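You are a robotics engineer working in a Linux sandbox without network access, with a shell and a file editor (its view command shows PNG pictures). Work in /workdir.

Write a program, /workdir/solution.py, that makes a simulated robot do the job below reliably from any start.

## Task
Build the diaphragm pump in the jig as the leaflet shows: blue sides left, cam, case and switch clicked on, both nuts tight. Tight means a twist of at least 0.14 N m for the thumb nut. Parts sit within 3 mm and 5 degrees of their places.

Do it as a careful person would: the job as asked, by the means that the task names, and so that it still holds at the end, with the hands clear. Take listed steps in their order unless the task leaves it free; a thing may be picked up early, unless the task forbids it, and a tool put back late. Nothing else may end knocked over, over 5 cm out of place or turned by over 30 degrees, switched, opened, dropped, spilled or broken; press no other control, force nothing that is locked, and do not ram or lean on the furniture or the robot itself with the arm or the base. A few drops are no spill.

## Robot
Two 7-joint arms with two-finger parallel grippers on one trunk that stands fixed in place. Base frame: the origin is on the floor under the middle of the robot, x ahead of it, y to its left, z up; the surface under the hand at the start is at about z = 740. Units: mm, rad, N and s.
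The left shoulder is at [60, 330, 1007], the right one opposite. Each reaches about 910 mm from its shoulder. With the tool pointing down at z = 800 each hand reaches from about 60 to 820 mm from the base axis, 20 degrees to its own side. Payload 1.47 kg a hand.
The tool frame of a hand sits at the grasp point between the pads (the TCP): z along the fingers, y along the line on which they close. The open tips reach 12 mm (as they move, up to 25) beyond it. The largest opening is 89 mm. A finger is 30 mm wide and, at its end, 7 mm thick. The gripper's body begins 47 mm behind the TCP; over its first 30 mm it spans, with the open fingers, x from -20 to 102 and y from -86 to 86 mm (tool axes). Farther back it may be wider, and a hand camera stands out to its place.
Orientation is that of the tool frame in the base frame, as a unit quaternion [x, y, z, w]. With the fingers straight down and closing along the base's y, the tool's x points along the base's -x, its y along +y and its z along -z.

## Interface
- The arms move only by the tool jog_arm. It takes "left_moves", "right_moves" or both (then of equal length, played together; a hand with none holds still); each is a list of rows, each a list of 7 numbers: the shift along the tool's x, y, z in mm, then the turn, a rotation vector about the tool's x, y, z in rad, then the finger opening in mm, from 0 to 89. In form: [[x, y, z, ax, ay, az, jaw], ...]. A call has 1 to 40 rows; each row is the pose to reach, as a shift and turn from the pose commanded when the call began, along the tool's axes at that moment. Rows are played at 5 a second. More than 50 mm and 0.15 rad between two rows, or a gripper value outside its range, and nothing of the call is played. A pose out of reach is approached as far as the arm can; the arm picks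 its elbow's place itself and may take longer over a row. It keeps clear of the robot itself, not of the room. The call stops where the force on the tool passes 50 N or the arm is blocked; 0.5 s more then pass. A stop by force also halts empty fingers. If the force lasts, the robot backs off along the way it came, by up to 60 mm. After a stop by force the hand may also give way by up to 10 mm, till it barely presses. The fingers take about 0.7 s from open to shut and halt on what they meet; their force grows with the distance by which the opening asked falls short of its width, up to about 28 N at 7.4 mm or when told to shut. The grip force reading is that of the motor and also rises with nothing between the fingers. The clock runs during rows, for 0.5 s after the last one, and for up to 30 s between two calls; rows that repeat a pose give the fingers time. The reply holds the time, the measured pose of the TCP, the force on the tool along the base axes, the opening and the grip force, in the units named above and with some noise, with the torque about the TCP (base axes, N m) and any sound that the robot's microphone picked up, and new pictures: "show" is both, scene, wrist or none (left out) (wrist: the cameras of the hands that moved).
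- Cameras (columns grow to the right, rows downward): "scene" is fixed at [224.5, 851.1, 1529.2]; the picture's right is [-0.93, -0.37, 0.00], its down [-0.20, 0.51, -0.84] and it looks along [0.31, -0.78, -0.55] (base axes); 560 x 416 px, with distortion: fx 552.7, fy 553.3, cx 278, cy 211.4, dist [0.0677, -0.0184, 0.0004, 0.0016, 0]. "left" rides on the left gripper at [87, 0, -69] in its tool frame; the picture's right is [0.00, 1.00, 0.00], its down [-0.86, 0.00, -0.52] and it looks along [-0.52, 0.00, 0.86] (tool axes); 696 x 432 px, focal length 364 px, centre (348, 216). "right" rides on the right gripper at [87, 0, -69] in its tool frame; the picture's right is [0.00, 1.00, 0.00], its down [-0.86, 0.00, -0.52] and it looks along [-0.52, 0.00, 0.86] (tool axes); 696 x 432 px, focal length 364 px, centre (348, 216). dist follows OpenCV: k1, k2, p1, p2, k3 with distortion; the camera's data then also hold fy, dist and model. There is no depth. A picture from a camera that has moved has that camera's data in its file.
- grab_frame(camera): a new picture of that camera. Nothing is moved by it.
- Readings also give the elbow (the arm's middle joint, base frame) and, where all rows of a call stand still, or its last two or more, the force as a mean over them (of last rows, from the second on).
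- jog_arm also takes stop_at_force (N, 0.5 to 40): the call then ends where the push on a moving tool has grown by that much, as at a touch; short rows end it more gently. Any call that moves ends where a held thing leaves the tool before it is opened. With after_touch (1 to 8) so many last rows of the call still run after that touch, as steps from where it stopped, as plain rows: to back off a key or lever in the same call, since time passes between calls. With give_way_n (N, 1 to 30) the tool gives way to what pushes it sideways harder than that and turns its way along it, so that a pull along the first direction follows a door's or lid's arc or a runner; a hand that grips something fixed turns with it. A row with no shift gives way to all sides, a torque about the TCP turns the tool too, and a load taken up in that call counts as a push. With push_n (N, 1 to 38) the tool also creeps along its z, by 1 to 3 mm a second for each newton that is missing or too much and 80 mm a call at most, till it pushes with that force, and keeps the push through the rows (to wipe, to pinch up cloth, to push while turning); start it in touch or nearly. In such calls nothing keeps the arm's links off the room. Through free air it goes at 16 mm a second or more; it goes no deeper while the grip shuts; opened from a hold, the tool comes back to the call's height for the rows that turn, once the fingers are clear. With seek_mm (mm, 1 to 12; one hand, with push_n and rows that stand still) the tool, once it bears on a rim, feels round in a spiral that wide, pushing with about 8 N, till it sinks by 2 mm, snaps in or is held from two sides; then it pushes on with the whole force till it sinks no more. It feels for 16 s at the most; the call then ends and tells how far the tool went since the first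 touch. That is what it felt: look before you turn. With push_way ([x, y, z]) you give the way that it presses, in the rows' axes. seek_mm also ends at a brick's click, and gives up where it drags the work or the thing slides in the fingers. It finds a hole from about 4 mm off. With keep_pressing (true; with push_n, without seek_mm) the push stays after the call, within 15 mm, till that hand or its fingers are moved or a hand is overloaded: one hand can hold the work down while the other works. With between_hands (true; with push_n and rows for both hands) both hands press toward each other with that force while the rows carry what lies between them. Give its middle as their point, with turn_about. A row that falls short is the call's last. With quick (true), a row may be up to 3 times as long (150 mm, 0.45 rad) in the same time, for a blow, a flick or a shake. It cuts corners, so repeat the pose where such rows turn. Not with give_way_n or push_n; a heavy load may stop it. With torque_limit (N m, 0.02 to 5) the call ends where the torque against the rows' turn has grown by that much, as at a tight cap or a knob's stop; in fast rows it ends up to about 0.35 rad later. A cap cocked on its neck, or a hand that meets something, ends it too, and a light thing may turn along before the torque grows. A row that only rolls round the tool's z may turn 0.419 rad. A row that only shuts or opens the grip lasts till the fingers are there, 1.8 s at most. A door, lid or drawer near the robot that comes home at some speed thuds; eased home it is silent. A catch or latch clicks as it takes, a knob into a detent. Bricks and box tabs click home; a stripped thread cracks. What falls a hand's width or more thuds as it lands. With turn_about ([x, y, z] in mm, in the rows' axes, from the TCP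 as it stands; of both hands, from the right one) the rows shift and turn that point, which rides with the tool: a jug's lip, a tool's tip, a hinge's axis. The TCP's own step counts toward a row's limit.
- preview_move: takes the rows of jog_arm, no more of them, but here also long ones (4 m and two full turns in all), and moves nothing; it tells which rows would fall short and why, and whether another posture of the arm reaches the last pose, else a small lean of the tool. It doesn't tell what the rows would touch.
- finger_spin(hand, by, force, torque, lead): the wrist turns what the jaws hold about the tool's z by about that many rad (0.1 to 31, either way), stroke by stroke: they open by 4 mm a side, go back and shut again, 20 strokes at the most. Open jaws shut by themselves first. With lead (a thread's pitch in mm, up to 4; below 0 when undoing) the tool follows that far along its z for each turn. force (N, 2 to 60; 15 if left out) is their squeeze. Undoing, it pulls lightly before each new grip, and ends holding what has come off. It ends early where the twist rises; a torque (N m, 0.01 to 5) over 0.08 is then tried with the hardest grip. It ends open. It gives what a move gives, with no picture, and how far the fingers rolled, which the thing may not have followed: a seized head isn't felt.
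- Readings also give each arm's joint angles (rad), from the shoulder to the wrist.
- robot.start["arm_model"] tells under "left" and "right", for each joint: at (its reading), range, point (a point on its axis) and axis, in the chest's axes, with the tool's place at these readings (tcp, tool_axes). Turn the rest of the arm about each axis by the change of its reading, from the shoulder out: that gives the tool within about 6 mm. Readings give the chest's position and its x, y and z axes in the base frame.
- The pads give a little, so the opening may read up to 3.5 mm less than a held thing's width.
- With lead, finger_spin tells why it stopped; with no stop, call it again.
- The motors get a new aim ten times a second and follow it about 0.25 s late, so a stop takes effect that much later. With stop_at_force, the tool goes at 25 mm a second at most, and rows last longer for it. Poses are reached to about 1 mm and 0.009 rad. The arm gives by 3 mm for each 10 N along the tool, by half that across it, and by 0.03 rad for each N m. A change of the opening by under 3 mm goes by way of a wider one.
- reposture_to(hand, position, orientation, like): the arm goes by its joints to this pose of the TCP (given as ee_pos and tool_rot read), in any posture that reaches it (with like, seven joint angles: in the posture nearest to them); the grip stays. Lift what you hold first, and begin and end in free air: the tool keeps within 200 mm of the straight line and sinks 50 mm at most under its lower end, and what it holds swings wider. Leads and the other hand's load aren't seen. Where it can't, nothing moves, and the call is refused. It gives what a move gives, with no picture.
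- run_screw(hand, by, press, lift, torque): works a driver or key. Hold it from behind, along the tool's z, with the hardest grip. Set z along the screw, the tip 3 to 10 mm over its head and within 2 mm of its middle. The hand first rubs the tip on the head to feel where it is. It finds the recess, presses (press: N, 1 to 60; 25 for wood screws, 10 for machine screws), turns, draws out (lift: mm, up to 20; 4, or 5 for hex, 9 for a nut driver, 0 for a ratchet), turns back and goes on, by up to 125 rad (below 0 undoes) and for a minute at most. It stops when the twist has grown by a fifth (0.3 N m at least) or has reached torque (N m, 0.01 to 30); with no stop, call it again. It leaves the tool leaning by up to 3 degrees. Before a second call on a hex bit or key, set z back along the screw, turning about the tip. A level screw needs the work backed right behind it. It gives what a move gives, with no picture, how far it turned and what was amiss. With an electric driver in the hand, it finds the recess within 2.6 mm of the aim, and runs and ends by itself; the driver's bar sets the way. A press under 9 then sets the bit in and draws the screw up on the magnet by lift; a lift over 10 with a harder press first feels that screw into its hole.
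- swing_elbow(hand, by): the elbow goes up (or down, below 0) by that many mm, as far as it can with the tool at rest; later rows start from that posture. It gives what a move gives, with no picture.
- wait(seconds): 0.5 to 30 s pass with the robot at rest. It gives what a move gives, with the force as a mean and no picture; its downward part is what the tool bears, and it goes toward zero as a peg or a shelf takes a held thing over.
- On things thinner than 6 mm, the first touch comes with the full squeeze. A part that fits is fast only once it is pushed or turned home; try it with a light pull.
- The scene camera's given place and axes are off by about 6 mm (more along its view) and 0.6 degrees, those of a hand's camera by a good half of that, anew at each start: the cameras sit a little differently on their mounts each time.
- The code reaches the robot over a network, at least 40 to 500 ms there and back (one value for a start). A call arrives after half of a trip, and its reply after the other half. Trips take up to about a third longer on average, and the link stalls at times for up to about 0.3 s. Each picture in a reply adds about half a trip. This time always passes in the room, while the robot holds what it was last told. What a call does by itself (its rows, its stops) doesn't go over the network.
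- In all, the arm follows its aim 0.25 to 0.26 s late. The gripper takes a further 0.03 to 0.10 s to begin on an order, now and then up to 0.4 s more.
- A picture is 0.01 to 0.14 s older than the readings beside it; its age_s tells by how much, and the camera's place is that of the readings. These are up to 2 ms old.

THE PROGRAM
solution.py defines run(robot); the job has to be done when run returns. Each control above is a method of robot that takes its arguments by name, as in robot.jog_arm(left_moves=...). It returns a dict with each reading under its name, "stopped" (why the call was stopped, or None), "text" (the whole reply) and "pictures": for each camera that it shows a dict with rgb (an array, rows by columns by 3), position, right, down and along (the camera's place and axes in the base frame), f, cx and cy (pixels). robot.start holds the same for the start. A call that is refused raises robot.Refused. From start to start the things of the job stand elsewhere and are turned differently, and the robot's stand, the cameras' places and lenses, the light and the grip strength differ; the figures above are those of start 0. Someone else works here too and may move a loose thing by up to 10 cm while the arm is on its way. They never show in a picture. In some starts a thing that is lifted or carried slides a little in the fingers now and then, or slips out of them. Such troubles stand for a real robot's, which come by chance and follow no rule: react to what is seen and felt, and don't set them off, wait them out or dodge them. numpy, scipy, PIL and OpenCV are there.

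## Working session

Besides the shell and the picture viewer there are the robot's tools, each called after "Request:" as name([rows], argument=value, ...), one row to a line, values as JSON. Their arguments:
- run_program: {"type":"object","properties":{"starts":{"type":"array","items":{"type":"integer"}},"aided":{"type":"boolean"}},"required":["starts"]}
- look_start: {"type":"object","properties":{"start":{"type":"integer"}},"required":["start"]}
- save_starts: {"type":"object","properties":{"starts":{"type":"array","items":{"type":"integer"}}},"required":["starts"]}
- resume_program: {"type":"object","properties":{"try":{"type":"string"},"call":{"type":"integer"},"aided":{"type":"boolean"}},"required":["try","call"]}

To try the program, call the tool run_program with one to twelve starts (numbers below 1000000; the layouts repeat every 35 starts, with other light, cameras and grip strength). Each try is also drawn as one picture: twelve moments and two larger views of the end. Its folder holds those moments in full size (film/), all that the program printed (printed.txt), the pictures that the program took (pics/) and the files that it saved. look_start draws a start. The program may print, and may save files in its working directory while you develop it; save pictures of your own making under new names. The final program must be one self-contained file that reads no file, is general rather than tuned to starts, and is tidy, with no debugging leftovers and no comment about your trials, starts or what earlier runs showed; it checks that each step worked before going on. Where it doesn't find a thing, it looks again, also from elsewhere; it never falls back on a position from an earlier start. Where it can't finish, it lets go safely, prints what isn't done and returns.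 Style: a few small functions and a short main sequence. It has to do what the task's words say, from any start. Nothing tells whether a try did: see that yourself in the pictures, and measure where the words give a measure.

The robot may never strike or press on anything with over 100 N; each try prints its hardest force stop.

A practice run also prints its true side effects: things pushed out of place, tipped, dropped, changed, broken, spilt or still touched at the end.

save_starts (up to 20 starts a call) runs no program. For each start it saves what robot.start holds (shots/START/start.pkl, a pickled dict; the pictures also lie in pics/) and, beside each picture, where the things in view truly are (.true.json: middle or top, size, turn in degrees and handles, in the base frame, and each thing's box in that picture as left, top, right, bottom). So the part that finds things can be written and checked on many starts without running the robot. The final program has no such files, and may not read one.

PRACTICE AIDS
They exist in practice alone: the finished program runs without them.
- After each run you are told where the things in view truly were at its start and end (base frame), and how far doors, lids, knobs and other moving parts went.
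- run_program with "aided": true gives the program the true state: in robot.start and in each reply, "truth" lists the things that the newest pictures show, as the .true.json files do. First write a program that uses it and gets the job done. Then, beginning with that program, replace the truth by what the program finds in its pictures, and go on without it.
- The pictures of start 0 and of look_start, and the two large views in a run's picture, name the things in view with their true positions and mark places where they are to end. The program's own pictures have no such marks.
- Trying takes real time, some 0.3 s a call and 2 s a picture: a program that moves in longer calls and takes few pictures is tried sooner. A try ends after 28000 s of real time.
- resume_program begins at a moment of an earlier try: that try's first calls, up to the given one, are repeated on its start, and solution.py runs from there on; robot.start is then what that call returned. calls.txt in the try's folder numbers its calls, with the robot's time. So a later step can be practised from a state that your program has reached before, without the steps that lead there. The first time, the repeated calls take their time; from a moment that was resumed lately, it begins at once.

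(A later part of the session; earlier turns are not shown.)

```bash
cd /workdir; wc -l src/*; cat src/a_model.py
```

```text
  313 src/a_model.py
  258 src/b_see.py
  181 src/c_hand.py
  159 src/d_bench.py
  123 src/e_plan.py
  349 src/f_work.py
 1383 total
"""Builds the diaphragm pump in its jig, as the leaflet shows. Units: mm, rad, N.

A pose is a 4 x 4 matrix. A part's frame sits in the middle of its underside; in the built
pump all frames are parallel to the jig's, whose y axis points to the blue side.
"""
from contextlib import suppress
from copy import copy
from dataclasses import dataclass, field, replace
from functools import cache, cached_property
from itertools import pairwise, product

import cv2
import numpy as np
from numpy.linalg import inv, norm
from scipy.optimize import least_squares
from scipy.spatial.transform import Rotation

TABLE = 740.0
TURN = 2 * np.pi
QUARTER = TURN / 4
FLIP = np.diag([-1.0, 1.0, -1.0, 1.0])          # turns an upright frame into a tool that points down


class Trouble(Exception):
    """A step did not work out, but may be tried again."""


class Stuck(Exception):
    """The job can't be finished."""


# ---------------------------------------------------------------- geometry

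def pose(x=0.0, y=0.0, z=0.0, yaw=0.0):
    return twist([x, y, z, 0, 0, yaw])


def twist(step):
    """The pose given by a shift and a rotation vector."""
    matrix = np.eye(4)
    matrix[:3, :3] = cv2.Rodrigues(np.array(step[3:], float))[0]
    matrix[:3, 3] = step[:3]
    return matrix


def untwist(matrix):
    return np.r_[matrix[:3, 3], Rotation.from_matrix(matrix[:3, :3]).as_rotvec()]


def apply(matrix, points):
    points = np.asarray(points)
    return (points.reshape(-1, 3) @ matrix[:3, :3].T + matrix[:3, 3]).reshape(points.shape)


def yaw_of(matrix):
    return np.arctan2(-matrix[0, 1], matrix[1, 1])


def tilt_of(matrix):
    return np.arccos(min(1.0, abs(matrix[2, 2])))


def apart(one, other):
    """The level distance between two poses."""
    return norm(one[:2, 3] - other[:2, 3])


def raised(matrix, by):
    return pose(z=by) @ matrix


def grid(*axes):
    return np.stack(np.meshgrid(*axes, indexing="ij"), -1).reshape(-1, len(axes))


def ring(radius, z, centre=(0, 0), count=24):
    angles = (np.arange(count) + 0.5) * TURN / count
    return np.c_[centre[0] + radius * np.cos(angles), centre[1] + radius * np.sin(angles), np.full(count, z)]


def oblong(half_x, half_y, z, corner=0.5, count=64):
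    """The outline of a rectangle with round corners."""
    rays = ring(1, 0, count=count)[:, :2]
    half = np.array([half_x, half_y])
    points = rays / np.abs(rays / half).max(1, keepdims=True)
    core = np.clip(points, corner - half, half - corner)
    return np.c_[core + corner * (points - core) / norm(points - core, axis=1, keepdims=True), np.full(count, z)]


def flatted(radius, half, z, count=48):
    """The outline of a disc with two flats that face along x."""
    points = ring(radius, z, count=count)
    points[:, :2] *= np.minimum(1, half / np.abs(points[:, :1]))
    return points


def edges(*loops):
    """Pairs of a point and the direction of the outline there, without the sharp corners."""
    pairs = []
    for loop in loops:
        ahead, behind = np.roll(loop, -1, 0) - loop, loop - np.roll(loop, 1, 0)
        ahead, behind = (v / norm(v, axis=1, keepdims=True) for v in (ahead, behind))
        pairs.append(np.stack([loop, ahead + behind], 1)[(ahead * behind).sum(1) > 0.84])
    return np.concatenate(pairs)


def turned(colour, *profile, centre=(0, 0)):
    """The bands (colour, loop, next loop) of a round body; its profile (radius, z) runs out, up and in."""
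    return [(colour, ring(*one, centre), ring(*other, centre)) for one, other in pairwise(profile)]


def block(colour, top, low=0.0):
    """The bands of an upright block with this top rim."""
    bottom, middle = top * (1, 1, 0) + (0, 0, low), top.mean(0) * (1, 1, 0)
    loops = (bottom * (0, 0, 1) + middle, bottom, top, top * (0, 0, 1) + middle)
    return [(colour, one, other) for one, other in pairwise(loops)]


def tip_reach(opening):
    """How far the finger tips stand beyond the TCP."""
    return np.sqrt(55 ** 2 - (opening / 2 - 9) ** 2) - 29.7


def spots(z, *places):
    return np.array([(x, y, z) for x, y in places], float)


# ---------------------------------------------------------------- the parts

STUDS = ((-19, 19), (19, -19))
BLUE_POCKET, RED_POCKET = (0, 11), (0, -11)
FREE_CORNERS = ((19, 19), (-19, -19))


@dataclass(frozen=True)
class Grip:
    """A way to hold a part: the fingers close along its y axis turned by the angle."""
    angle: float
    width: float
    low: float                      # height of the finger tips over the part's underside
    aside: float = 0.0              # shift of the fingers along their own breadth

    def tool(self, lean=0.0):
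        """The tool's pose in the part's frame; a lean tips it over the fingers' lower corner."""
        corner = -15 * np.sign(lean)
        tipped = twist([corner + np.clip(30 * lean, -10, 10), 0, 0, 0, -lean, 0]) @ pose(-corner, 0, tip_reach(self.width))
        return pose(yaw=self.angle) @ pose(self.aside, 0, self.low) @ tipped @ FLIP


def both_ways(angles, width, low, aside=0.0):
    """Each grip with the camera on the one side and on the other."""
    return [Grip(angle + flip, width, low, aside * np.cos(flip)) for angle in angles for flip in (0, np.pi)]


@dataclass(eq=False)
class Kind:
    """What one sort of part looks like, and how it can be carried."""
    name: str
    symmetry: int                   # turns that look alike; 0 for a round part
    outline: np.ndarray             # the rim of its main top face
    waist: float                    # the height at which its widest stretch begins
    bands: list                     # its whole surface; the first band has the main colour
    marks: list                     # (colour, points) on its top; the first set looks alike at any turn
    edges: np.ndarray               # sharp lines, for the exact pose
    grips: list = field(default_factory=list)

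    @property
    def height(self):
        return self.outline[0, 2]

    @property
    def colour(self):
        return self.bands[0][0]

    @cached_property
    def points(self):
        return np.concatenate([loop for _, *loops in self.bands for loop in loops])

    @property
    def radius(self):
        return norm(self.points[:, :2], axis=1).max()

    @property
    def middle(self):
        return np.array([0, 0, (self.waist + self.height) / 2])

    @property
    def tipping(self):
        """The tilt at which it falls over."""
        reaches = norm(self.points[self.points[:, 2] == 0], axis=1)
        return np.arctan2(reaches[reaches > 1].min(), self.middle[2])

    @property
    def turns(self):
        count = self.symmetry or 32
        return [pose(yaw=TURN * k / count) for k in range(count)]

    @cached_property
    def skin(self):
        """Patches of the surface: their colours, places, and normals times areas. Markings count threefold."""
        patches = []
        for colour, one, other in self.bands:
            rows = int(7 * norm(other - one, axis=1).max() / self.radius) + 1
            for share in (np.arange(rows) + 0.5) / rows:
                loop = one + share * (other - one)
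                areas = np.cross(np.roll(loop, -1, 0) - np.roll(loop, 1, 0), other - one) / (2 * rows)
                patches += zip([colour] * len(loop), loop, areas * (1 if colour == self.colour else 3))
        return [np.array(column) for column in zip(*patches)]


def square(colour, height):
    return block(colour, oblong(26, 26, height, 5, 40))


def plate(name, symmetry, height, bands, marks, lines=(), grips=both_ways((0, QUARTER), 52, 3)):
    outline = oblong(26, 26, height, 5)
    holes = [ring(2.9, height, stud, 14) for stud in STUDS]
    return Kind(name, symmetry, outline, 0, bands, marks, edges(outline, *holes, *lines), grips)


def valve(name, colour):
    bands = (turned(colour, (0, 0), (7, 0), (7, 3.3)) + turned("black", (7, 3.3), (7, 4.7))
             + turned(colour, (7, 4.7), (7, 16), (4, 16)) + turned("black", (4, 16), (0, 16)))
    marks = [("dark", ring(1.8, 16, count=4)), (colour, ring(5.7, 14.5, count=12))]
    return Kind(name, 0, ring(7, 16), 0, bands, marks, edges(ring(4, 16)), [Grip(0, 14, 4)])


def brass(name, radius, height, bore, *hub):
    bands = turned("brass", (0, 0), *hub, (radius, height), (0, height))
    marks = [("brass", ring(bore + 2, height, count=8)), ("brass", ring(radius - 2, height, count=12))]
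    lines = edges(ring(radius, height, count=32), ring(bore, height, count=16))
    return Kind(name, 0, ring(radius, height), hub[-1][1], bands, marks, lines, [Grip(0, round(2 * radius), 2.5)])


JIG = Kind(
    "jig", 1, oblong(36, 58, 6), 0,
    block("light", oblong(36, 58, 6)) + block("light", oblong(30, 34, 30), 6) + block("light", oblong(31, 52, 10), 6)
    + block("blue", oblong(14, 10, 6.1) + (0, 46, 0), 6) + block("red", oblong(14, 10, 6.1) - (0, 46, 0), 6),
    [("light", ring(24, 30, count=12)), ("blue", oblong(10, 4, 6, count=8) + (0, 50, 0)),
     ("red", oblong(10, 4, 6, count=8) - (0, 50, 0)), ("light", oblong(27, 31, 30, count=24))],
    edges(oblong(30.1, 34.1, 30), oblong(36, 57.9, 6), flatted(18.4, 15.4, 30),
          oblong(14, 10, 6, count=40) + (0, 46, 0), oblong(14, 10, 6, count=40) - (0, 46, 0)))
MOTOR = Kind(
    "motor", 2, flatted(18, 15, 50), 0,
    block("light", flatted(18, 15, 50, 32)) + [("black", flatted(18, 15, 2.5, 32), flatted(18, 15, 7.5, 32))]
    + turned("light", (6.5, 50), (6.5, 53), (2, 53), (2, 64)),
    [("light", ring(10, 50, count=8)), ("light", flatted(16, 13, 50, 24))],
    edges(flatted(18, 14.9, 49.3), ring(6.5, 53)), both_ways([QUARTER], 30, 30) + both_ways([0], 36, 30))
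CAM = brass("cam", 8, 11, 1.9, (8, 0))
CAM_OVER = raised(FLIP, CAM.height)             # the cam looks the same upside down, but then it does not click
CASE = Kind(
    "crank case", 2, oblong(26, 26, 20.3, 5), 0,
    square("dark", 20.3) + [band for stud in STUDS for band in turned("light", (2.5, 20.3), (2.5, 71), centre=stud)],
    [("dark", ring(22, 20, count=12)),
     *(("light", np.array([(*stud, z) for z in (32, 42, 52, 62)])) for stud in STUDS),
     ("dark", oblong(24, 24, 20, 5, 24))],
    edges(oblong(26, 26, 20.3, 5), ring(19.8, 20.3, count=32)), both_ways((0, QUARTER), 52, 9))
WOBBLE = Kind(
    "wobble plate", 0, ring(17, 17), 8,
    turned("orange", (0, 0), (12, 0), (12, 5), (17, 8), (17, 17), (0, 17)) + turned("light", (13, 17), (9, 17)),
    [("orange", ring(4, 17, count=6)), ("orange", ring(15, 17, count=16))],
    edges(ring(17, 16, count=48)), [Grip(0, 34, 7)])
HOLDER = plate(
    "diaphragm holder", 2, 14, square("light", 14) + turned("dark", (20, 14), (0, 14)),
    [("dark", ring(17.5, 14, count=12)), ("light", oblong(23.5, 23.5, 14, 2, 24)),
     ("light", spots(14, *FREE_CORNERS))], [ring(20.2, 14, count=40)])
VALVE_PLATE = plate(
    "valve plate", 1, 12,
    square("light", 12) + turned("blue", (10, 12), (7, 12), centre=BLUE_POCKET) + turned("red", (10, 12), (7, 12), centre=RED_POCKET),
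    [("light", ring(23.5, 12, count=12)), ("blue", ring(8.6, 12, BLUE_POCKET, 8)),
     ("red", ring(8.6, 12, RED_POCKET, 8)), ("light", oblong(23.5, 23.5, 12, 2, 24))],
    [ring(10, 12, pocket) for pocket in (BLUE_POCKET, RED_POCKET)])
BLUE_VALVE = valve("blue inlet valve", "blue")
RED_VALVE = valve("red outlet valve", "red")
HEAD = plate(
    "pump head", 1, 16,
    square("dark", 16) + turned("dark", (5, 16), (5, 23), (0, 23))
    + block("blue", oblong(6, 8.5, 14, count=12) + (0, 34.5, 0), 2) + block("red", oblong(6, 8.5, 14, count=12) - (0, 34.5, 0), 2),
    [("dark", ring(14, 16, count=12)), ("blue", spots(11, (0, 36), (0, 39), (0, 41))),
     ("red", spots(11, (0, -36), (0, -39), (0, -41))), ("dark", oblong(24, 24, 16, 5, 24))],
    grips=both_ways([QUARTER], 52, 3) + both_ways((0, np.pi), 52, 3, 25))
NUT = brass("thumb nut", 10.8, 14, 2.7, (5.5, 0), (5.5, 4), (10.8, 4))
SWITCH = Kind(
    "pressure switch", 0, ring(11, 22), 0,
    turned("green", (0, 0), (11, 0), (11, 22), (7, 27), (3.5, 27)) + turned("light", (3.5, 27), (0, 27)),
    [("light", ring(1.5, 26.5, count=4)), ("green", ring(6.5, 26, count=12))],
    edges(ring(3.5, 26.6)), [Grip(0, 22, 6)])


@dataclass(eq=False)
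class Step:
    """One picture of the leaflet: a part, its seat in the jig's frame and the grips that fit there."""
    kind: Kind
    seat: np.ndarray
    entry: float                    # how far over its seat the part first meets the pump
    grips: list
    clicks: bool = False


ANY_ANGLE = np.arange(4) * QUARTER / 2
STEPS = [
    Step(MOTOR, pose(z=6), 24, MOTOR.grips[:2]),
    Step(CAM, pose(z=59), 11, both_ways(ANY_ANGLE, 16, 2.5), clicks=True),
    Step(CASE, pose(z=50), 20, CASE.grips, clicks=True),
    Step(WOBBLE, pose(z=64), 7, both_ways([-QUARTER / 2], 34, 9.5)),
    Step(HOLDER, pose(z=70), 51, HOLDER.grips),
    Step(VALVE_PLATE, pose(z=84), 37, VALVE_PLATE.grips),
    Step(BLUE_VALVE, pose(*BLUE_POCKET, 90), 6, both_ways([0.7], 14, 8.8, 11)),
    Step(RED_VALVE, pose(*RED_POCKET, 90), 6, both_ways([0.7], 14, 8.8, -11)),
    Step(HEAD, pose(z=96), 25, HEAD.grips[:2]),
    *(Step(NUT, pose(*stud, 112), 9, both_ways(ANY_ANGLE, 22, 7)) for stud in STUDS),
    Step(SWITCH, pose(z=112), 7, both_ways([-QUARTER / 2], 22, 6), clicks=True),
]
```

```bash
cd /workdir; cat src/b_see.py
```

```text
# ---------------------------------------------------------------- seeing

# Each colour as (brightness, red over green, blue over green), in logs, against the green mat.
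COLOURS = {
    "mat": [(0, 0, 0), (-0.6, 0.02, 0.02), (0.35, 0.08, 0.05)],
    "light": [(0.65, 0.31, 0.17), (1.0, 0.31, 0.15)],
    "dark": [(-0.15, 0.32, 0.17), (-0.7, 0.3, 0.17)],
    "red": [(0, 1.1, 0.07), (0.4, 0.85, 0.15)],
    "blue": [(0.1, -0.1, 0.65), (0.5, 0.05, 0.5)],
    "orange": [(0.55, 0.74, -0.45)],
    "brass": [(0.2, 0.55, -0.7), (0.7, 0.45, -0.3)],
    "green": [(0.35, -0.18, -0.22)],
}


def disc(radius):
    return cv2.getStructuringElement(cv2.MORPH_ELLIPSE, (2 * radius + 1,) * 2)


def colour_shares(rgb):
    """For each colour, a map of how surely each pixel has it."""
    logs = np.log(cv2.GaussianBlur(rgb.astype(np.float32), (0, 0), 0.6) + 8)
    tone = np.dstack([logs.mean(2), logs[..., 0] - logs[..., 1], logs[..., 2] - logs[..., 1]])
    greenish = (tone[..., 1] < -0.15) & (tone[..., 2] < 0.08)
    if greenish.any():
        tone -= np.median(tone[greenish], axis=0)
    gaps = np.array([np.min([((tone - np.float32(sample)) ** 2) @ np.float32([0.12, 1, 1]) for sample in samples], 0)
                     for samples in COLOURS.values()])
    shares = np.exp((gaps.min(0) - gaps) / 0.02)
    return dict(zip(COLOURS, np.float16(shares / shares.sum(0))))


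class View:
    """A hand camera's picture, with the pose that the tool had."""

    def __init__(self, picture, tool, mount, opening):
        self.rgb = picture["rgb"]
        self.focal, self.centre = picture["f"], np.array([picture["cx"], picture["cy"]]) - 0.5
        self.tool, self.mount = tool, mount
        self.clear = np.ones(self.rgb.shape[:2], np.uint8)
        self.colours = colour_shares(self.rgb)
        self.hide([apply(tool, grid((-16, 16), side * (opening / 2 + np.array([-1, outer])), (-60, tip_reach(opening) - short)))
                   for side in (-1, 1) for outer, short in ((9, -0.5), (30, 38))])

    @property
    def eye(self):
        return (self.tool @ self.mount)[:3, 3]

    def project(self, points, mount=None):
        seen = apply(inv(self.tool @ (self.mount if mount is None else mount)), points)
        return seen[..., :2] / np.maximum(seen[..., 2:], 1) * self.focal + self.centre

    def hull(self, points):
        return cv2.convexHull(np.int32(self.project(points)))

    def hide(self, bodies):
        """Leaves out the parts of the picture that some bodies cover."""
        self.clear = self.clear.copy()
        for points in bodies:
            cv2.fillConvexPoly(self.clear, self.hull(points), 0)
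        self.colours = {colour: share * self.clear for colour, share in self.colours.items()}
        return self

    def sample(self, layer, points):
        """A map's values at points of the room; nought outside the picture."""
        column, row = np.moveaxis(np.rint(self.project(points)).astype(int), -1, 0)
        inside = (row >= 0) & (row < layer.shape[0]) & (column >= 0) & (column < layer.shape[1])
        return np.float32(layer[row * inside, column * inside] * inside)


def laid_out(points, places):
    """The points of a part for each of many places (x, y, yaw)."""
    cos, sin = np.cos(places[:, 2:]), np.sin(places[:, 2:])
    x, y = points[:, 0], points[:, 1]
    return np.stack([places[:, :1] + cos * x - sin * y, places[:, 1:2] + sin * x + cos * y,
                     np.broadcast_to(points[:, 2] + TABLE, (len(places), len(points)))], -1)


def likeness(view, kind, places):
    """How well the colours fit the part at each place, from 0 to 1."""
    score = np.ones(len(places))
    for colour, points in kind.marks:
        live = score > 0.06
        score[live] *= view.sample(view.colours[colour], laid_out(points, places[live])).mean(1)
    live = score > 0.06
    rim = kind.outline[::2] * (1, 1, 0)
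    around = laid_out(rim * (1 + 2.5 / norm(rim, axis=1, keepdims=True)), places[live])
    outward = around[..., :2] - places[live, None, :2]
    around[..., 2] += kind.height * ((outward * (view.eye[:2] - around[..., :2])).sum(-1) < 0)
    score[live] *= view.sample(view.clear - view.colours[kind.marks[-1][0]], around).mean(1) ** 2
    return score * live


def detect(view, kind, places, count=1):
    """The best few (likeness, pose) of a part that stands on the table at one of the places (x, y)."""
    places = np.c_[places, np.zeros(len(places))]
    colour, points = kind.marks[0]
    for probes, least in ((points[:1], 0.05), (points[::3], 0.2), (points, 0.45)):
        places = places[view.sample(view.colours[colour], laid_out(probes, places)).mean(1) > least]
    beyond = ring(kind.radius + 6, kind.height, count=12)
    places = places[view.sample(view.colours[colour], laid_out(beyond, places)).mean(1) < 0.55]
    yaws = np.arange(0, TURN / kind.symmetry, 0.1) if kind.symmetry else [0.0]
    scores = np.array([likeness(view, kind, places + (0, 0, yaw)) for yaw in yaws])
    places[:, 2], scores = np.take(yaws, scores.argmax(0)), scores.max(0)
    shifts = np.linspace(-2, 2, 7)
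    fine = grid(shifts, shifts, np.linspace(-0.1, 0.1, 9) if kind.symmetry else [0])
    found = []
    while len(found) < count and scores.any():
        best = places[scores.argmax()]
        near = likeness(view, kind, best + fine)
        x, y, yaw = np.average(best + fine, 0, (near / near.max()) ** 20)
        found.append((near.max(), pose(x, y, TABLE, yaw)))
        scores[norm(places[:, :2] - best[:2], axis=1) < kind.radius] = 0
    return found


def trace(view, mount, lines, reach):
    """Looks across each expected edge for the real one: its pixels, normals and whether it showed."""
    pixels = view.project(lines[:, 0], mount)
    along = view.project(lines[:, 0] + 0.01 * lines[:, 1], mount) - pixels
    along /= norm(along, axis=1, keepdims=True) + 1e-12
    across = along[:, ::-1] * (1, -1)
    steps = np.arange(-reach - 1, reach + 1.01, 0.25)
    cuts = [np.float32(pixels[:, None] + across[:, None] * steps[:, None] + along[:, None] * by) for by in (-1, 0, 1)]
    profile = np.mean([cv2.remap(np.float32(view.rgb), cut, None, cv2.INTER_CUBIC) for cut in cuts], 0)
    slope, steps = norm(profile[:, 6:] - profile[:, :-6], axis=2), steps[3:-3]
    peak = (slope * np.exp(-0.5 * (steps / reach) ** 2))[:, 1:-1].argmax(1) + 1
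    before, top, after = (slope[np.arange(len(peak)), peak + by] for by in (-1, 0, 1))
    offset = steps[peak] + 0.25 * np.clip(0.5 * (after - before) / np.maximum(2 * top - before - after, 1e-6), -1, 1)
    clear = cv2.remap(view.clear, cuts[1], None, cv2.INTER_NEAREST).all(1)
    showed = (top > 4 + 0.08 * profile.mean((1, 2))) & (top >= np.maximum(before, after))
    return pixels + across * offset[:, None], across, clear & showed, clear


def fit(views, lines, guess, spread, mount_spread=None, reaches=(4, 3, 2, 1.5)):
    """Moves a guessed pose (and the camera's mount, if asked) till the edges lie on the pictures'.

    The spreads tell how far off each of the six coordinates may be. Returns the pose, the mount
    and the share of the unhidden edges that were met.
    """
    scale = np.r_[spread, () if mount_spread is None else mount_spread]

    def state(values):
        moved = values * scale
        part = guess @ twist(moved[:6])
        mount = views[0].mount if mount_spread is None else views[0].mount @ twist(moved[6:])
        return part, mount

    def misses(values):
        part, mount = state(values)
        points = apply(part, lines[:, 0])
        return np.concatenate([((view.project(points, mount) - pixels) * across).sum(1)[showed]
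                               for view, (pixels, across, showed, _) in zip(views, traces)])

    def softened(values):
        miss = misses(values)
        return np.r_[np.sign(miss) * soft * np.sqrt(np.log1p((miss / soft) ** 2)), 0.5 * values]

    values = np.zeros(len(scale))
    for reach in reaches:
        part, mount = state(values)
        placed = np.stack([apply(part, lines[:, 0]), lines[:, 1] @ part[:3, :3].T], 1)
        traces, soft = [trace(view, mount, placed, reach) for view in views], reach / 4
        values = least_squares(softened, values, max_nfev=12).x
    met = (np.abs(misses(values)) < 0.8).sum() / max(8, sum(clear.sum() for *_, clear in traces))
    return (*state(values), met)


def spread(kind, shift, height, tilt):
    """How far off a guessed pose may be, for fit."""
    return [shift, shift, height, tilt, tilt, 0.05 if kind.symmetry else 1e-6]


def bareness(views, kind, place):
    """How much bare mat the pictures show where a part should be."""
    top = apply(place, ring(0.6 * kind.radius, kind.height))
    return max(view.sample(view.colours["mat"], top).mean() for view in views)


def find(views, kind, places):
    """The pose at which both the colours and the edges show a part standing on the table, or None."""
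    best, found = 0.2, None
    for view in views:
        for alike, guess in detect(view, kind, places, 2):
            if alike > max(best, 0.35) and bareness(views, kind, guess) < 0.5:
                place, _, met = fit([view], kind.edges, guess, spread(kind, 1.5, 0.1, 0.001), reaches=(3, 2, 1.5))
                if alike * met > best:
                    best, found = alike * met, pose(*place[:2, 3], TABLE, yaw_of(place))
    return found


def evidence(view, kind, things):
    """For each colour of a part, a map of where it shows with no known thing to explain it; mat counts against."""
    shares = {colour: np.float32(share) for colour, share in view.colours.items()}
    brightness = np.log(view.rgb.max(2) + np.float32(8))
    shares["black"] = np.clip(cv2.morphologyEx(brightness, cv2.MORPH_BLACKHAT, disc(14)) / 0.7, 0, 1) * view.clear
    shares["orange"] = shares["brass"] = shares["orange"] + shares["brass"]
    for other, place in things:
        for colour, *loops in other.bands:
            cv2.fillConvexPoly(shares[colour], view.hull(apply(place, np.concatenate(loops))), 0)
    mat = cv2.dilate(shares["mat"], disc(1))
    main = shares[kind.colour] * (1 - mat)
    return {colour: shares[colour] * (1 - mat) - main / 4 for colour, *_ in kind.bands} | {kind.colour: main - mat}


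def cover(views, maps, kind, turns, shifts):
    """For each of many poses: the evidence under the part's surface, and the share of its main colour that shows."""
    colours, points, areas = kind.skin
    points, areas = points @ turns.transpose(0, 2, 1) + shifts[:, None], areas @ turns.transpose(0, 2, 1)
    gains = dict.fromkeys(maps[0], 0)
    main_area = 0
    for view, layers in zip(views, maps):
        sight = view.eye - shifts
        seen = np.maximum(0, areas @ (sight / norm(sight, axis=1, keepdims=True))[..., None])[..., 0]
        main_area += seen[:, colours == kind.colour].sum(1)
        for colour, layer in layers.items():
            gains[colour] += (seen[:, colours == colour] * view.sample(layer, points[:, colours == colour])).sum(1)
    return sum(gains.values()) / len(views), gains[kind.colour] / main_area


def attitude(views, maps, kind, foot):
    """The likeliest pose of a part that lies anyhow at a spot, and the share of its main colour that shows there."""
    random = np.random.default_rng(0)

    def climb(turns, middles, schedule):
        for size, brood, count in schedule:
            parents = np.repeat(np.arange(len(turns)), brood)
            wide = size * (np.arange(len(parents)) % brood > 0)[:, None]
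            outer, inner = (Rotation.from_rotvec(random.normal(0, wide * axes)) for axes in ((0.15, 0.15, 1), (0, 0, 0.5)))
            turns, middles = outer * turns[parents] * inner, middles[parents] + random.normal(0, wide * kind.radius * (0.8, 0.8))
            axes = turns.as_matrix()
            shifts = np.c_[middles - (axes @ kind.middle)[:, :2], foot[2] - (axes[:, 2] @ kind.points.T).min(1)]
            score, share = cover(views, maps, kind, axes, shifts)
            score -= kind.radius ** 2 * (np.abs(axes[:, 2, 2]) * norm(axes[:, :2, 2], axis=1) - 0.03 * axes[:, 2, 2])
            keep = score.reshape(-1, brood).argmax(1) + np.arange(0, len(parents), brood)
            keep = keep[np.argsort(-score[keep])[:count]]
            turns, middles = turns[keep], middles[keep]
        return turns, middles, twist([*shifts[keep[0]], *turns[0].as_rotvec()]), share[keep[0]]

    starts = grid(np.arange(24) / 24, (0, 1 / 18, 1 / 4, 1 / 3, 1 / 2), np.arange(4 if kind.symmetry else 1) / 8)
    turns, middles, *_ = climb(Rotation.from_euler("ZYZ", starts * TURN), np.tile(foot[:2], (len(starts), 1)),
                               [(0.3, 4, 160), (0.25, 6, 80), (0.2, 8, 40), (0.15, 10, 20), (0.1, 12, 4)])
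    flips = Rotation.from_euler("YZ", grid((0, 1 / 2), np.arange(4) / 4) * TURN)
    return climb(Rotation.concatenate([turn * flips for turn in turns]), np.repeat(middles, len(flips), 0),
                 [(size, 10, 32) for size in np.geomspace(0.15, 0.02, 9)])[2:]


def slide(before, after, outline):
    """By how many rows a held part has moved between two pictures, and how alike it looks there."""
    mask = np.zeros_like(before.clear)
    cv2.fillConvexPoly(mask, before.hull(outline), 1)
    rows, columns = np.nonzero((cv2.dilate(mask, np.ones((5, 5))) & before.clear)[:-25])
    first, second = (np.tanh(norm(cv2.Sobel(np.log(cv2.GaussianBlur(np.float32(view.rgb), (0, 0), 0.8) + 20), -1, 0, 1), axis=2) / 0.8)
                     for view in (before, after))
    scores = [np.corrcoef(first[rows, columns], second[rows + by, columns])[0, 1] for by in range(-25, 26)]
    return np.argmax(scores) - 25, max(scores)
```

```bash
cd /workdir; cat src/c_hand.py src/d_bench.py
```

```text
# ---------------------------------------------------------------- the hands

WRIST_BACK, WRIST_ASIDE, ARM_REACH = 246.8, 76.0, 645.0
MOST_SLACK = 440.0                              # with more of its length left over the arm folds up
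MOST_ACROSS = 150.0                             # farther over the middle it would meet the other hand at rest
ROLL_RANGE = (0.1, TURN - 1.2)                  # the wrist's free turn, from the arm's heading
ELBOW_OUT = [-1.2, 0.8, 1.5, 2.1, -0.8, 1.1, -2.4]


class Hand:
    """One arm with its gripper and camera."""

    def __init__(self, robot, side):
        self.robot, self.side, self.sign = robot, side, 1 if side == "left" else -1
        start = robot.start
        self.shoulder = np.add(start["chest position"], start["arm_model"][side]["point"][0])
        self.heard, self.snags = [], []                 # sounds, and poses on the way to which the fingers met something
        self.note(start)
        self.aim, self.opening = self.tool, 89.0
        self.given_mount = inv(self.tool) @ self.camera_of(start["pictures"][side])
        self.mount = self.given_mount

    @staticmethod
    def camera_of(picture):
        camera = pose(*picture["position"])
        camera[:3, :3] = Rotation.from_matrix(np.c_[picture["right"], picture["down"], picture["along"]]).as_matrix()
        return camera

    def note(self, reply):
        self.reply, self.width = reply, reply[self.side + "_width"]
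        self.tool = pose(*reply[self.side + "_ee_pos"])
        self.tool[:3, :3] = Rotation.from_quat(reply[self.side + "_tool_rot"]).as_matrix()
        self.heard += [word for word in ("snap", "pop") if word in str(reply.get("heard"))]

    def heading(self, place):
        return np.arctan2(place[1] - self.shoulder[1], place[0] - self.shoulder[0])

    def roll(self, tool):
        """The wrist's turn for a tool pose; 0 has the camera on the shoulder's side."""
        return (self.sign * (yaw_of(tool) - self.heading(tool[:2, 3])) + 0.6) % TURN - 0.6

    def upright(self, place, roll):
        return pose(*place, self.heading(place) + self.sign * roll) @ FLIP

    def leaned(self, tool, lean, pivot=None):
        """The pose with the fingers leaning away from the shoulder."""
        heading, pivot = self.heading(tool[:2, 3]), tool[:3, 3] if pivot is None else pivot
        return twist([*pivot, lean * np.sin(heading), -lean * np.cos(heading), 0]) @ pose(*-pivot) @ tool

    def slack(self, tool):
        """How much of the arm's length is left over at a pose."""
        to_wrist = apply(inv(tool), self.shoulder) + (0, 0, WRIST_BACK)
        return ARM_REACH - np.hypot(to_wrist[2], norm(to_wrist[:2]) - WRIST_ASIDE)

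    def strain(self, tool):
        """How awkward a pose is for the arm; infinite if it can't be taken."""
        roll, slack, camera_height = self.roll(tool), self.slack(tool), apply(tool, (104, 0, -47))[2]
        if not (ROLL_RANGE[0] < roll < ROLL_RANGE[1] and 4 < slack < MOST_SLACK):
            return np.inf
        if camera_height < TABLE + 15 or -self.sign * tool[1, 3] > MOST_ACROSS:
            return np.inf
        wariness = sum(5 * np.exp(-norm((tool - snag) * (1, 1, 1, 0.05)) ** 2) for snag in self.snags)
        return 0.2 * abs(roll - 1.5) + 20 / slack + 20 / (MOST_SLACK - slack) + 5 * tilt_of(tool) + wariness

    def within_reach(self, tool):
        """The pose, leaned as little as the arm's length allows."""
        for lean in np.arange(0, 0.8, 0.01):
            if self.slack(self.leaned(tool, lean)) > 3:
                break
        return self.leaned(tool, lean)

    def play(self, poses, opening=None, **options):
        """Moves through the poses, a row each; tells why it stopped, or None."""
        self.opening = self.opening if opening is None else float(np.clip(opening, 0, 89))
        for first in range(0, len(poses), 40):
            part = poses[first:first + 40]
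            rows = [[*untwist(inv(self.aim) @ goal).tolist(), self.opening] for goal in part]
            self.note(self.robot.jog_arm(**{self.side + "_moves": rows}, **options))
            error = untwist(inv(part[-1]) @ self.tool)
            lost = self.reply["stopped"] or "push_n" in options or norm(error[:3]) > 4 or norm(error[3:]) > 0.03
            self.aim = self.tool if lost else part[-1] @ twist(0.3 * error)
            if self.reply["stopped"]:
                break
        return self.reply["stopped"]

    def line(self, goal, step=25.0):
        """Poses on the straight way from here to the goal."""
        change = untwist(inv(self.aim) @ goal)
        count = int(max(norm(change[:3]) / step, norm(change[3:]) / 0.1)) + 1
        return [self.aim @ twist(change * (k + 1) / count) for k in range(count)]

    def way(self, goal, height):
        """Poses that rise to the height, cross over with the wrist in its range, and sink to the goal."""
        ends = [self.aim, goal]
        places, rolls = np.array([end[:3, 3] for end in ends]), [self.roll(end) for end in ends]
        tilts = np.array([untwist(end @ inv(self.upright(place, roll)))[3:] for end, place, roll in zip(ends, places, rolls)])
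        height = max(height, *places[:, 2])
        poses = []
        for (z0, z1), (s0, s1) in (((places[0, 2], height), (0, 0)), ((height, height), (0, 1)), ((height, places[1, 2]), (1, 1))):
            rows = max(abs(z1 - z0), (s1 - s0) * max(apart(*ends), 300 * abs(rolls[1] - rolls[0]), 400 * norm(tilts[1] - tilts[0]))) / 28
            for share in (1 - np.cos(np.linspace(0, np.pi, int(rows + 1.9))[1:])) / 2:
                s = s0 + share * (s1 - s0)
                place = np.r_[(places[0] + s * (places[1] - places[0]))[:2], z0 + share * (z1 - z0)]
                tool = self.upright(place, rolls[0] + s * (rolls[1] - rolls[0]))
                tool[:3, :3] = twist([0, 0, 0, *(tilts[0] + s * (tilts[1] - tilts[0]))])[:3, :3] @ tool[:3, :3]
                poses.append(self.within_reach(tool))
        return poses + [goal]

    def travel(self, goal, height=0.0, opening=None):
        poses = self.way(goal, height)
        steps = []
        for before, after in zip([self.aim] + poses, poses):
            change = untwist(inv(before) @ after)
            count = int(max(norm(change[:3]) / 48, norm(change[3:]) / 0.14)) + 1
            steps += [before @ twist(change * (k + 1) / count) for k in range(count)]
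        if self.play(steps + [goal], opening):
            raise Trouble(f"the {self.side} hand was stopped on its way")
        self.settle(goal, 3)

    def settle(self, goal, within=0.5):
        """Corrects what is left between the tool and the goal."""
        for _ in range(4):
            error = untwist(inv(goal) @ self.tool)
            if norm(error[:3]) < within and norm(error[3:]) < 0.02 * within:
                return
            self.aim = self.tool
            self.play(self.line(goal, 10) + [goal])
        if norm(error[:3]) > 5 or norm(error[3:]) > 0.06:
            raise Trouble(f"the {self.side} hand did not get where it was going")

    def lower(self, goal, force):
        """Goes to the goal slowly; tells whether something held it up well before."""
        stopped = self.play(self.line(goal, 4) + [goal], stop_at_force=force)
        return self.tool[2, 3] > goal[2, 3] + (1.5 if stopped else 3)

    def rise(self, by):
        self.play(self.line(self.within_reach(raised(self.aim, by)), 12))

    def set_opening(self, opening):
        self.play([self.aim] * 4, opening)

    def holds(self, width=None):
        """Whether the fingers squeeze something, of this width if one is given."""
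        squeezing = self.reply[self.side + "_grasp_force"] > 10 and self.width > self.opening + 2
        return squeezing and (width is None or abs(self.width - width) < 3 + 0.12 * width)

    def look(self):
        self.note(self.robot.wait(seconds=0.5))
        picture = self.robot.grab_frame(camera=self.side)["pictures"][self.side]
        tool = self.tool.copy()
        tool[:3, :3] = (self.camera_of(picture) @ inv(self.given_mount))[:3, :3]
        return View(picture, tool, self.mount, self.width)

    def facing(self, target, distance, roll, lean=0.0):
        """The pose from which the camera looks at the target."""
        for extra in sorted(np.arange(-0.6, 0.8, 0.02), key=abs):
            tool = self.leaned(self.upright(target, roll), lean + extra)
            tool[:3, 3] += target - apply(tool @ self.mount, (0, 0, distance))
            if 3 < self.slack(tool) < MOST_SLACK - 60:
                break
        return tool

    @property
    def rest(self):
        return pose(380, 390 * self.sign, 960, self.sign * 0.5) @ FLIP

    @property
    def twisted(self):
        """Whether the arm has left the posture with the elbow out."""
        joints = self.reply[self.side + "_joint angles"]
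        return not (0.7 < joints[2] < 2.4 and -2.95 < joints[4] < -0.3 and joints[5] > 0.3)

    def unfold(self):
        """Goes to the resting place with the elbow out, from where the whole table is reached."""
        if self.tool[2, 3] < self.rest[2, 3]:
            self.rise(self.rest[2, 3] - self.tool[2, 3])
        self.note(self.robot.reposture_to(hand=self.side, position=self.rest[:3, 3].tolist(), like=ELBOW_OUT,
                                          orientation=Rotation.from_matrix(self.rest[:3, :3]).as_quat().tolist()))
        self.aim = self.tool


# ---------------------------------------------------------------- the bench

CORNER, SIZE = np.array([220, -520]), (760, 1040)       # the map's first cell and its extent, a cell a millimetre
WORK_AREA = ((-100, 0), (315, 345))                     # from the jig: the middle and half extent of where things may fall
BOLDEST_FIRST = (HOLDER, VALVE_PLATE, HEAD, CASE, MOTOR, WOBBLE, SWITCH, CAM, NUT, BLUE_VALVE, RED_VALVE)


def cells(points):
    """The map's rows and columns for points of the room."""
    index = np.clip(np.rint(points[..., :2] - CORNER).astype(int), 0, np.subtract(SIZE, 1))
    return index[..., 0], index[..., 1]


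@cache
def gripper_points(opening, width):
    """Points on the lower side of gripper and wrist, from the opening down to the width, in the tool's frame."""
    tip, inner, outer = tip_reach(width), width / 2 + 2, opening / 2
    paired = [((-15, inner, tip - 40), (15, outer + 8.5, tip)), ((-12, inner, tip - 60), (12, outer + 18, tip - 38)),
              ((-20, 0, -47), (20, outer + 42, -47)), ((20, 0, -47), (104, 24, -47)), ((-42, 0, -77), (42, 55, -77)),
              ((-55, 0, -200), (-55, 50, -100)), ((-100, 0, -290), (-100, 110, -235))]
    points = np.concatenate([grid(*(np.linspace(a, b, int(np.ceil((b - a) / 5)) + 1) for a, b in zip(*box))) for box in paired])
    return np.r_[points, points * (1, -1, 1), ring(48, -78, count=60), ring(58, -78, count=72)]


class Bench:
    """What is known of the table: the jig, the pump so far, the loose parts and what is in the way."""

    def __init__(self):
        self.jig = self.pump = None                     # the pump has a little play in the jig
        self.built, self.loose = [], {step: None for step in STEPS}
        self.standing = set()                           # the loose parts that are known to stand upright
        self.mat, self.slopes = np.zeros(SIZE, bool), np.zeros(SIZE, np.float32)

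    def things(self, without=None):
        """(kind, pose) of all that stands on the table."""
        loose = [(step.kind, place) for step, place in self.loose.items() if step is not without and place is not None]
        return [(JIG, self.jig), *((step.kind, self.pump @ step.seat) for step in self.built), *loose]

    def chart(self, views):
        """Maps the bare mat. Wide things beside it, like the leaflet, are taken to rise steeply from their rims."""
        ground = grid(*(first + np.arange(0, size, 2) + 0.5 for first, size in zip(CORNER, SIZE)), [TABLE])
        seen = np.max([view.sample(view.colours["mat"], ground) for view in views], 0).reshape(SIZE[0] // 2, -1) > 0.6
        _, labels, sizes, _ = cv2.connectedComponentsWithStats(cv2.morphologyEx(np.uint8(seen), cv2.MORPH_OPEN, disc(1)))
        other = np.uint8(labels != 1 + sizes[1:, cv2.CC_STAT_AREA].argmax())
        wide = other & cv2.dilate(cv2.morphologyEx(other, cv2.MORPH_OPEN, disc(25)), disc(11))
        wide, other = (cv2.resize(mask, SIZE[::-1], interpolation=cv2.INTER_NEAREST) for mask in (wide, other))
        self.mat = other == 0
        self.slopes = (10 + 1.7 * cv2.distanceTransform(wide, cv2.DIST_L2, 5)) * wide

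    def heights(self, things):
        """The map of how high things stand over the table."""
        heights, bands = np.zeros(SIZE, np.float32), []
        for kind, place in things:
            bands += [apply(place, np.r_[one, other]) for _, one, other in kind.bands]
        for band in sorted(bands, key=lambda band: band[:, 2].max()):
            cv2.fillConvexPoly(heights, cv2.convexHull(np.int32(np.c_[cells(band)[::-1]])), band[:, 2].max() - TABLE)
        return np.maximum(heights, self.slopes)

    def gauge(self, without):
        """A function that tells how many millimetres, up to eight, some points keep from the other things."""
        heights, layers = self.heights(self.things(without)), []
        heights[heights == 0] = -100
        for margin in range(1, 9):
            heights = cv2.dilate(heights, disc(1) if margin % 2 else np.ones((3, 3)))
            layers.append(TABLE + heights + margin)
        layers = np.dstack(layers)
        return lambda points: (points[:, 2:] > layers[cells(points)]).all(0).sum()

    def free_spots(self, step):
        """Places of bare mat between the jig and the robot, the roomiest first."""
        free = self.mat & (self.heights(self.things(step)) == 0)
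        room = cv2.distanceTransform(np.uint8(free), cv2.DIST_L2, 5) - step.kind.radius
        places = self.jig[:2, 3] + grid(np.arange(-280, -40, 20), np.arange(-260, 180, 20))
        places = places[room[cells(places)] > 20]
        worth = np.minimum(room[cells(places)], 60) - 0.1 * norm(places - self.jig[:2, 3] + (180, 60), axis=1)
        return [pose(x, y, TABLE) for x, y in places[np.argsort(-worth)]]

    def top_between(self, start, goal):
        """The height of the tallest thing near the straight way between two poses."""
        way = np.linspace(start[:2, 3], goal[:2, 3], 30)
        near = [(kind, place) for kind, place in self.things()
                if norm(way - place[:2, 3], axis=1).min() < kind.radius + 110]
        return max([TABLE + 30] + [apply(place, kind.points)[:, 2].max() for kind, place in near])

    def places(self, kind, things, around=None, radius=None):
        """The spots of the table at which a part could stand."""
        places = grid(*(first + np.arange(0, size, 3 if kind.symmetry else 1.5) for first, size in zip(CORNER, SIZE)))
        if around is not None:
            places = places[norm(places - around[:2, 3], axis=1) < radius]
        taken = cv2.dilate(np.uint8(self.heights(things) > 0), disc(min(10, int(kind.radius - 2))))
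        return places[taken[cells(places)] == 0]

    def masked(self, views):
        """The pictures without the pump, whose parts look like loose ones."""
        pump = [apply(place, kind.points * (1.05, 1.05, 1)) for kind, place in self.things()[1:1 + len(self.built)]]
        return [copy(view).hide(pump) for view in views] if pump else views

    def put(self, step, place, standing=False):
        """Notes where a loose part is; None if that is not known."""
        self.loose[step] = place
        self.standing = self.standing | {step} if standing else self.standing - {step}

    def update(self, views):
        """Forgets the places at which the pictures show bare mat, and looks for the parts that have none."""
        views = self.masked(views)
        for step, place in self.loose.items():
            if place is not None and bareness(views, step.kind, place) > 0.75:
                self.put(step, None)
        for step in sorted(self.loose, key=lambda step: BOLDEST_FIRST.index(step.kind)):
            if self.loose[step] is None:
                self.loose[step] = self.find(step, views)

    def find(self, step, views, around=None, radius=None):
        """The pose of a loose part that stands in the pictures, or None."""
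        return find(views, step.kind, self.places(step.kind, self.things(step), around, radius))

    def blots(self, step, views, around=None, radius=None):
        """The few spots, on the table or on top of things, that show most of a part's colour with nothing to explain it."""
        kind, things = step.kind, self.things(step)
        feet = grid(*(first + np.arange(0, size, 2) for first, size in zip(CORNER, SIZE))).reshape(SIZE[0] // 2, -1, 2)
        feet = np.dstack([feet, TABLE + cv2.erode(self.heights(things), disc(3))[::2, ::2]])
        middles = feet + (0, 0, (kind.radius + kind.height) / 3)
        shown, sights = 0, 0.5
        for view in views:
            behind = view.eye + (middles - view.eye) * (view.eye[2] - TABLE) / np.maximum(view.eye[2] - middles[..., 2:], 1)
            sight = view.sample(view.clear, middles) * (self.slopes[cells(behind)] == 0)
            shown += sight * view.sample(evidence(view, kind, things)[kind.colour].clip(0), middles)
            sights += sight
        shown *= (self.slopes[::2, ::2] == 0) / sights
        score = cv2.GaussianBlur(shown, (0, 0), kind.radius / 4) - cv2.GaussianBlur(shown, (0, 0), kind.radius)
        score *= (np.abs(feet[..., :2] - self.jig[:2, 3] - WORK_AREA[0]) < WORK_AREA[1]).all(2)
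        if around is not None:
            score *= norm(feet[..., :2] - around[:2, 3], axis=2) < radius
        found = []
        while len(found) < 3 and score.max() > 0.08:
            foot = feet[np.unravel_index(score.argmax(), score.shape)]
            trace_("blot", foot, score.max())
            found.append(pose(*foot))
            score *= norm(feet[..., :2] - foot[:2], axis=2) > kind.radius + 20
        return found

    def study(self, step, views, guess):
        """Notes how a part stands or lies near a spot that the pictures show from all sides, if it is there."""
        kind, masked = step.kind, self.masked(views)
        self.put(step, None)
        place = self.find(step, masked, guess, 110)
        if place is not None:
            place, _, met = fit(masked, kind.edges, place, spread(kind, 1.5, 0.1, 0.001), reaches=(3, 2, 1.5))
            trace_("study upright", untwist(place), met)
            if met > 0.35:
                self.put(step, pose(*place[:2, 3], TABLE, yaw_of(place)), standing=True)
                return
        for blot in self.blots(step, views, guess, 50)[:1]:
            place, share = attitude(views, [evidence(view, kind, self.things()) for view in views], kind, blot[:3, 3])
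            trace_("study fallen", place[:3, 3], place[:3, 2], share)
            if share > 0:
                self.put(step, place)
```

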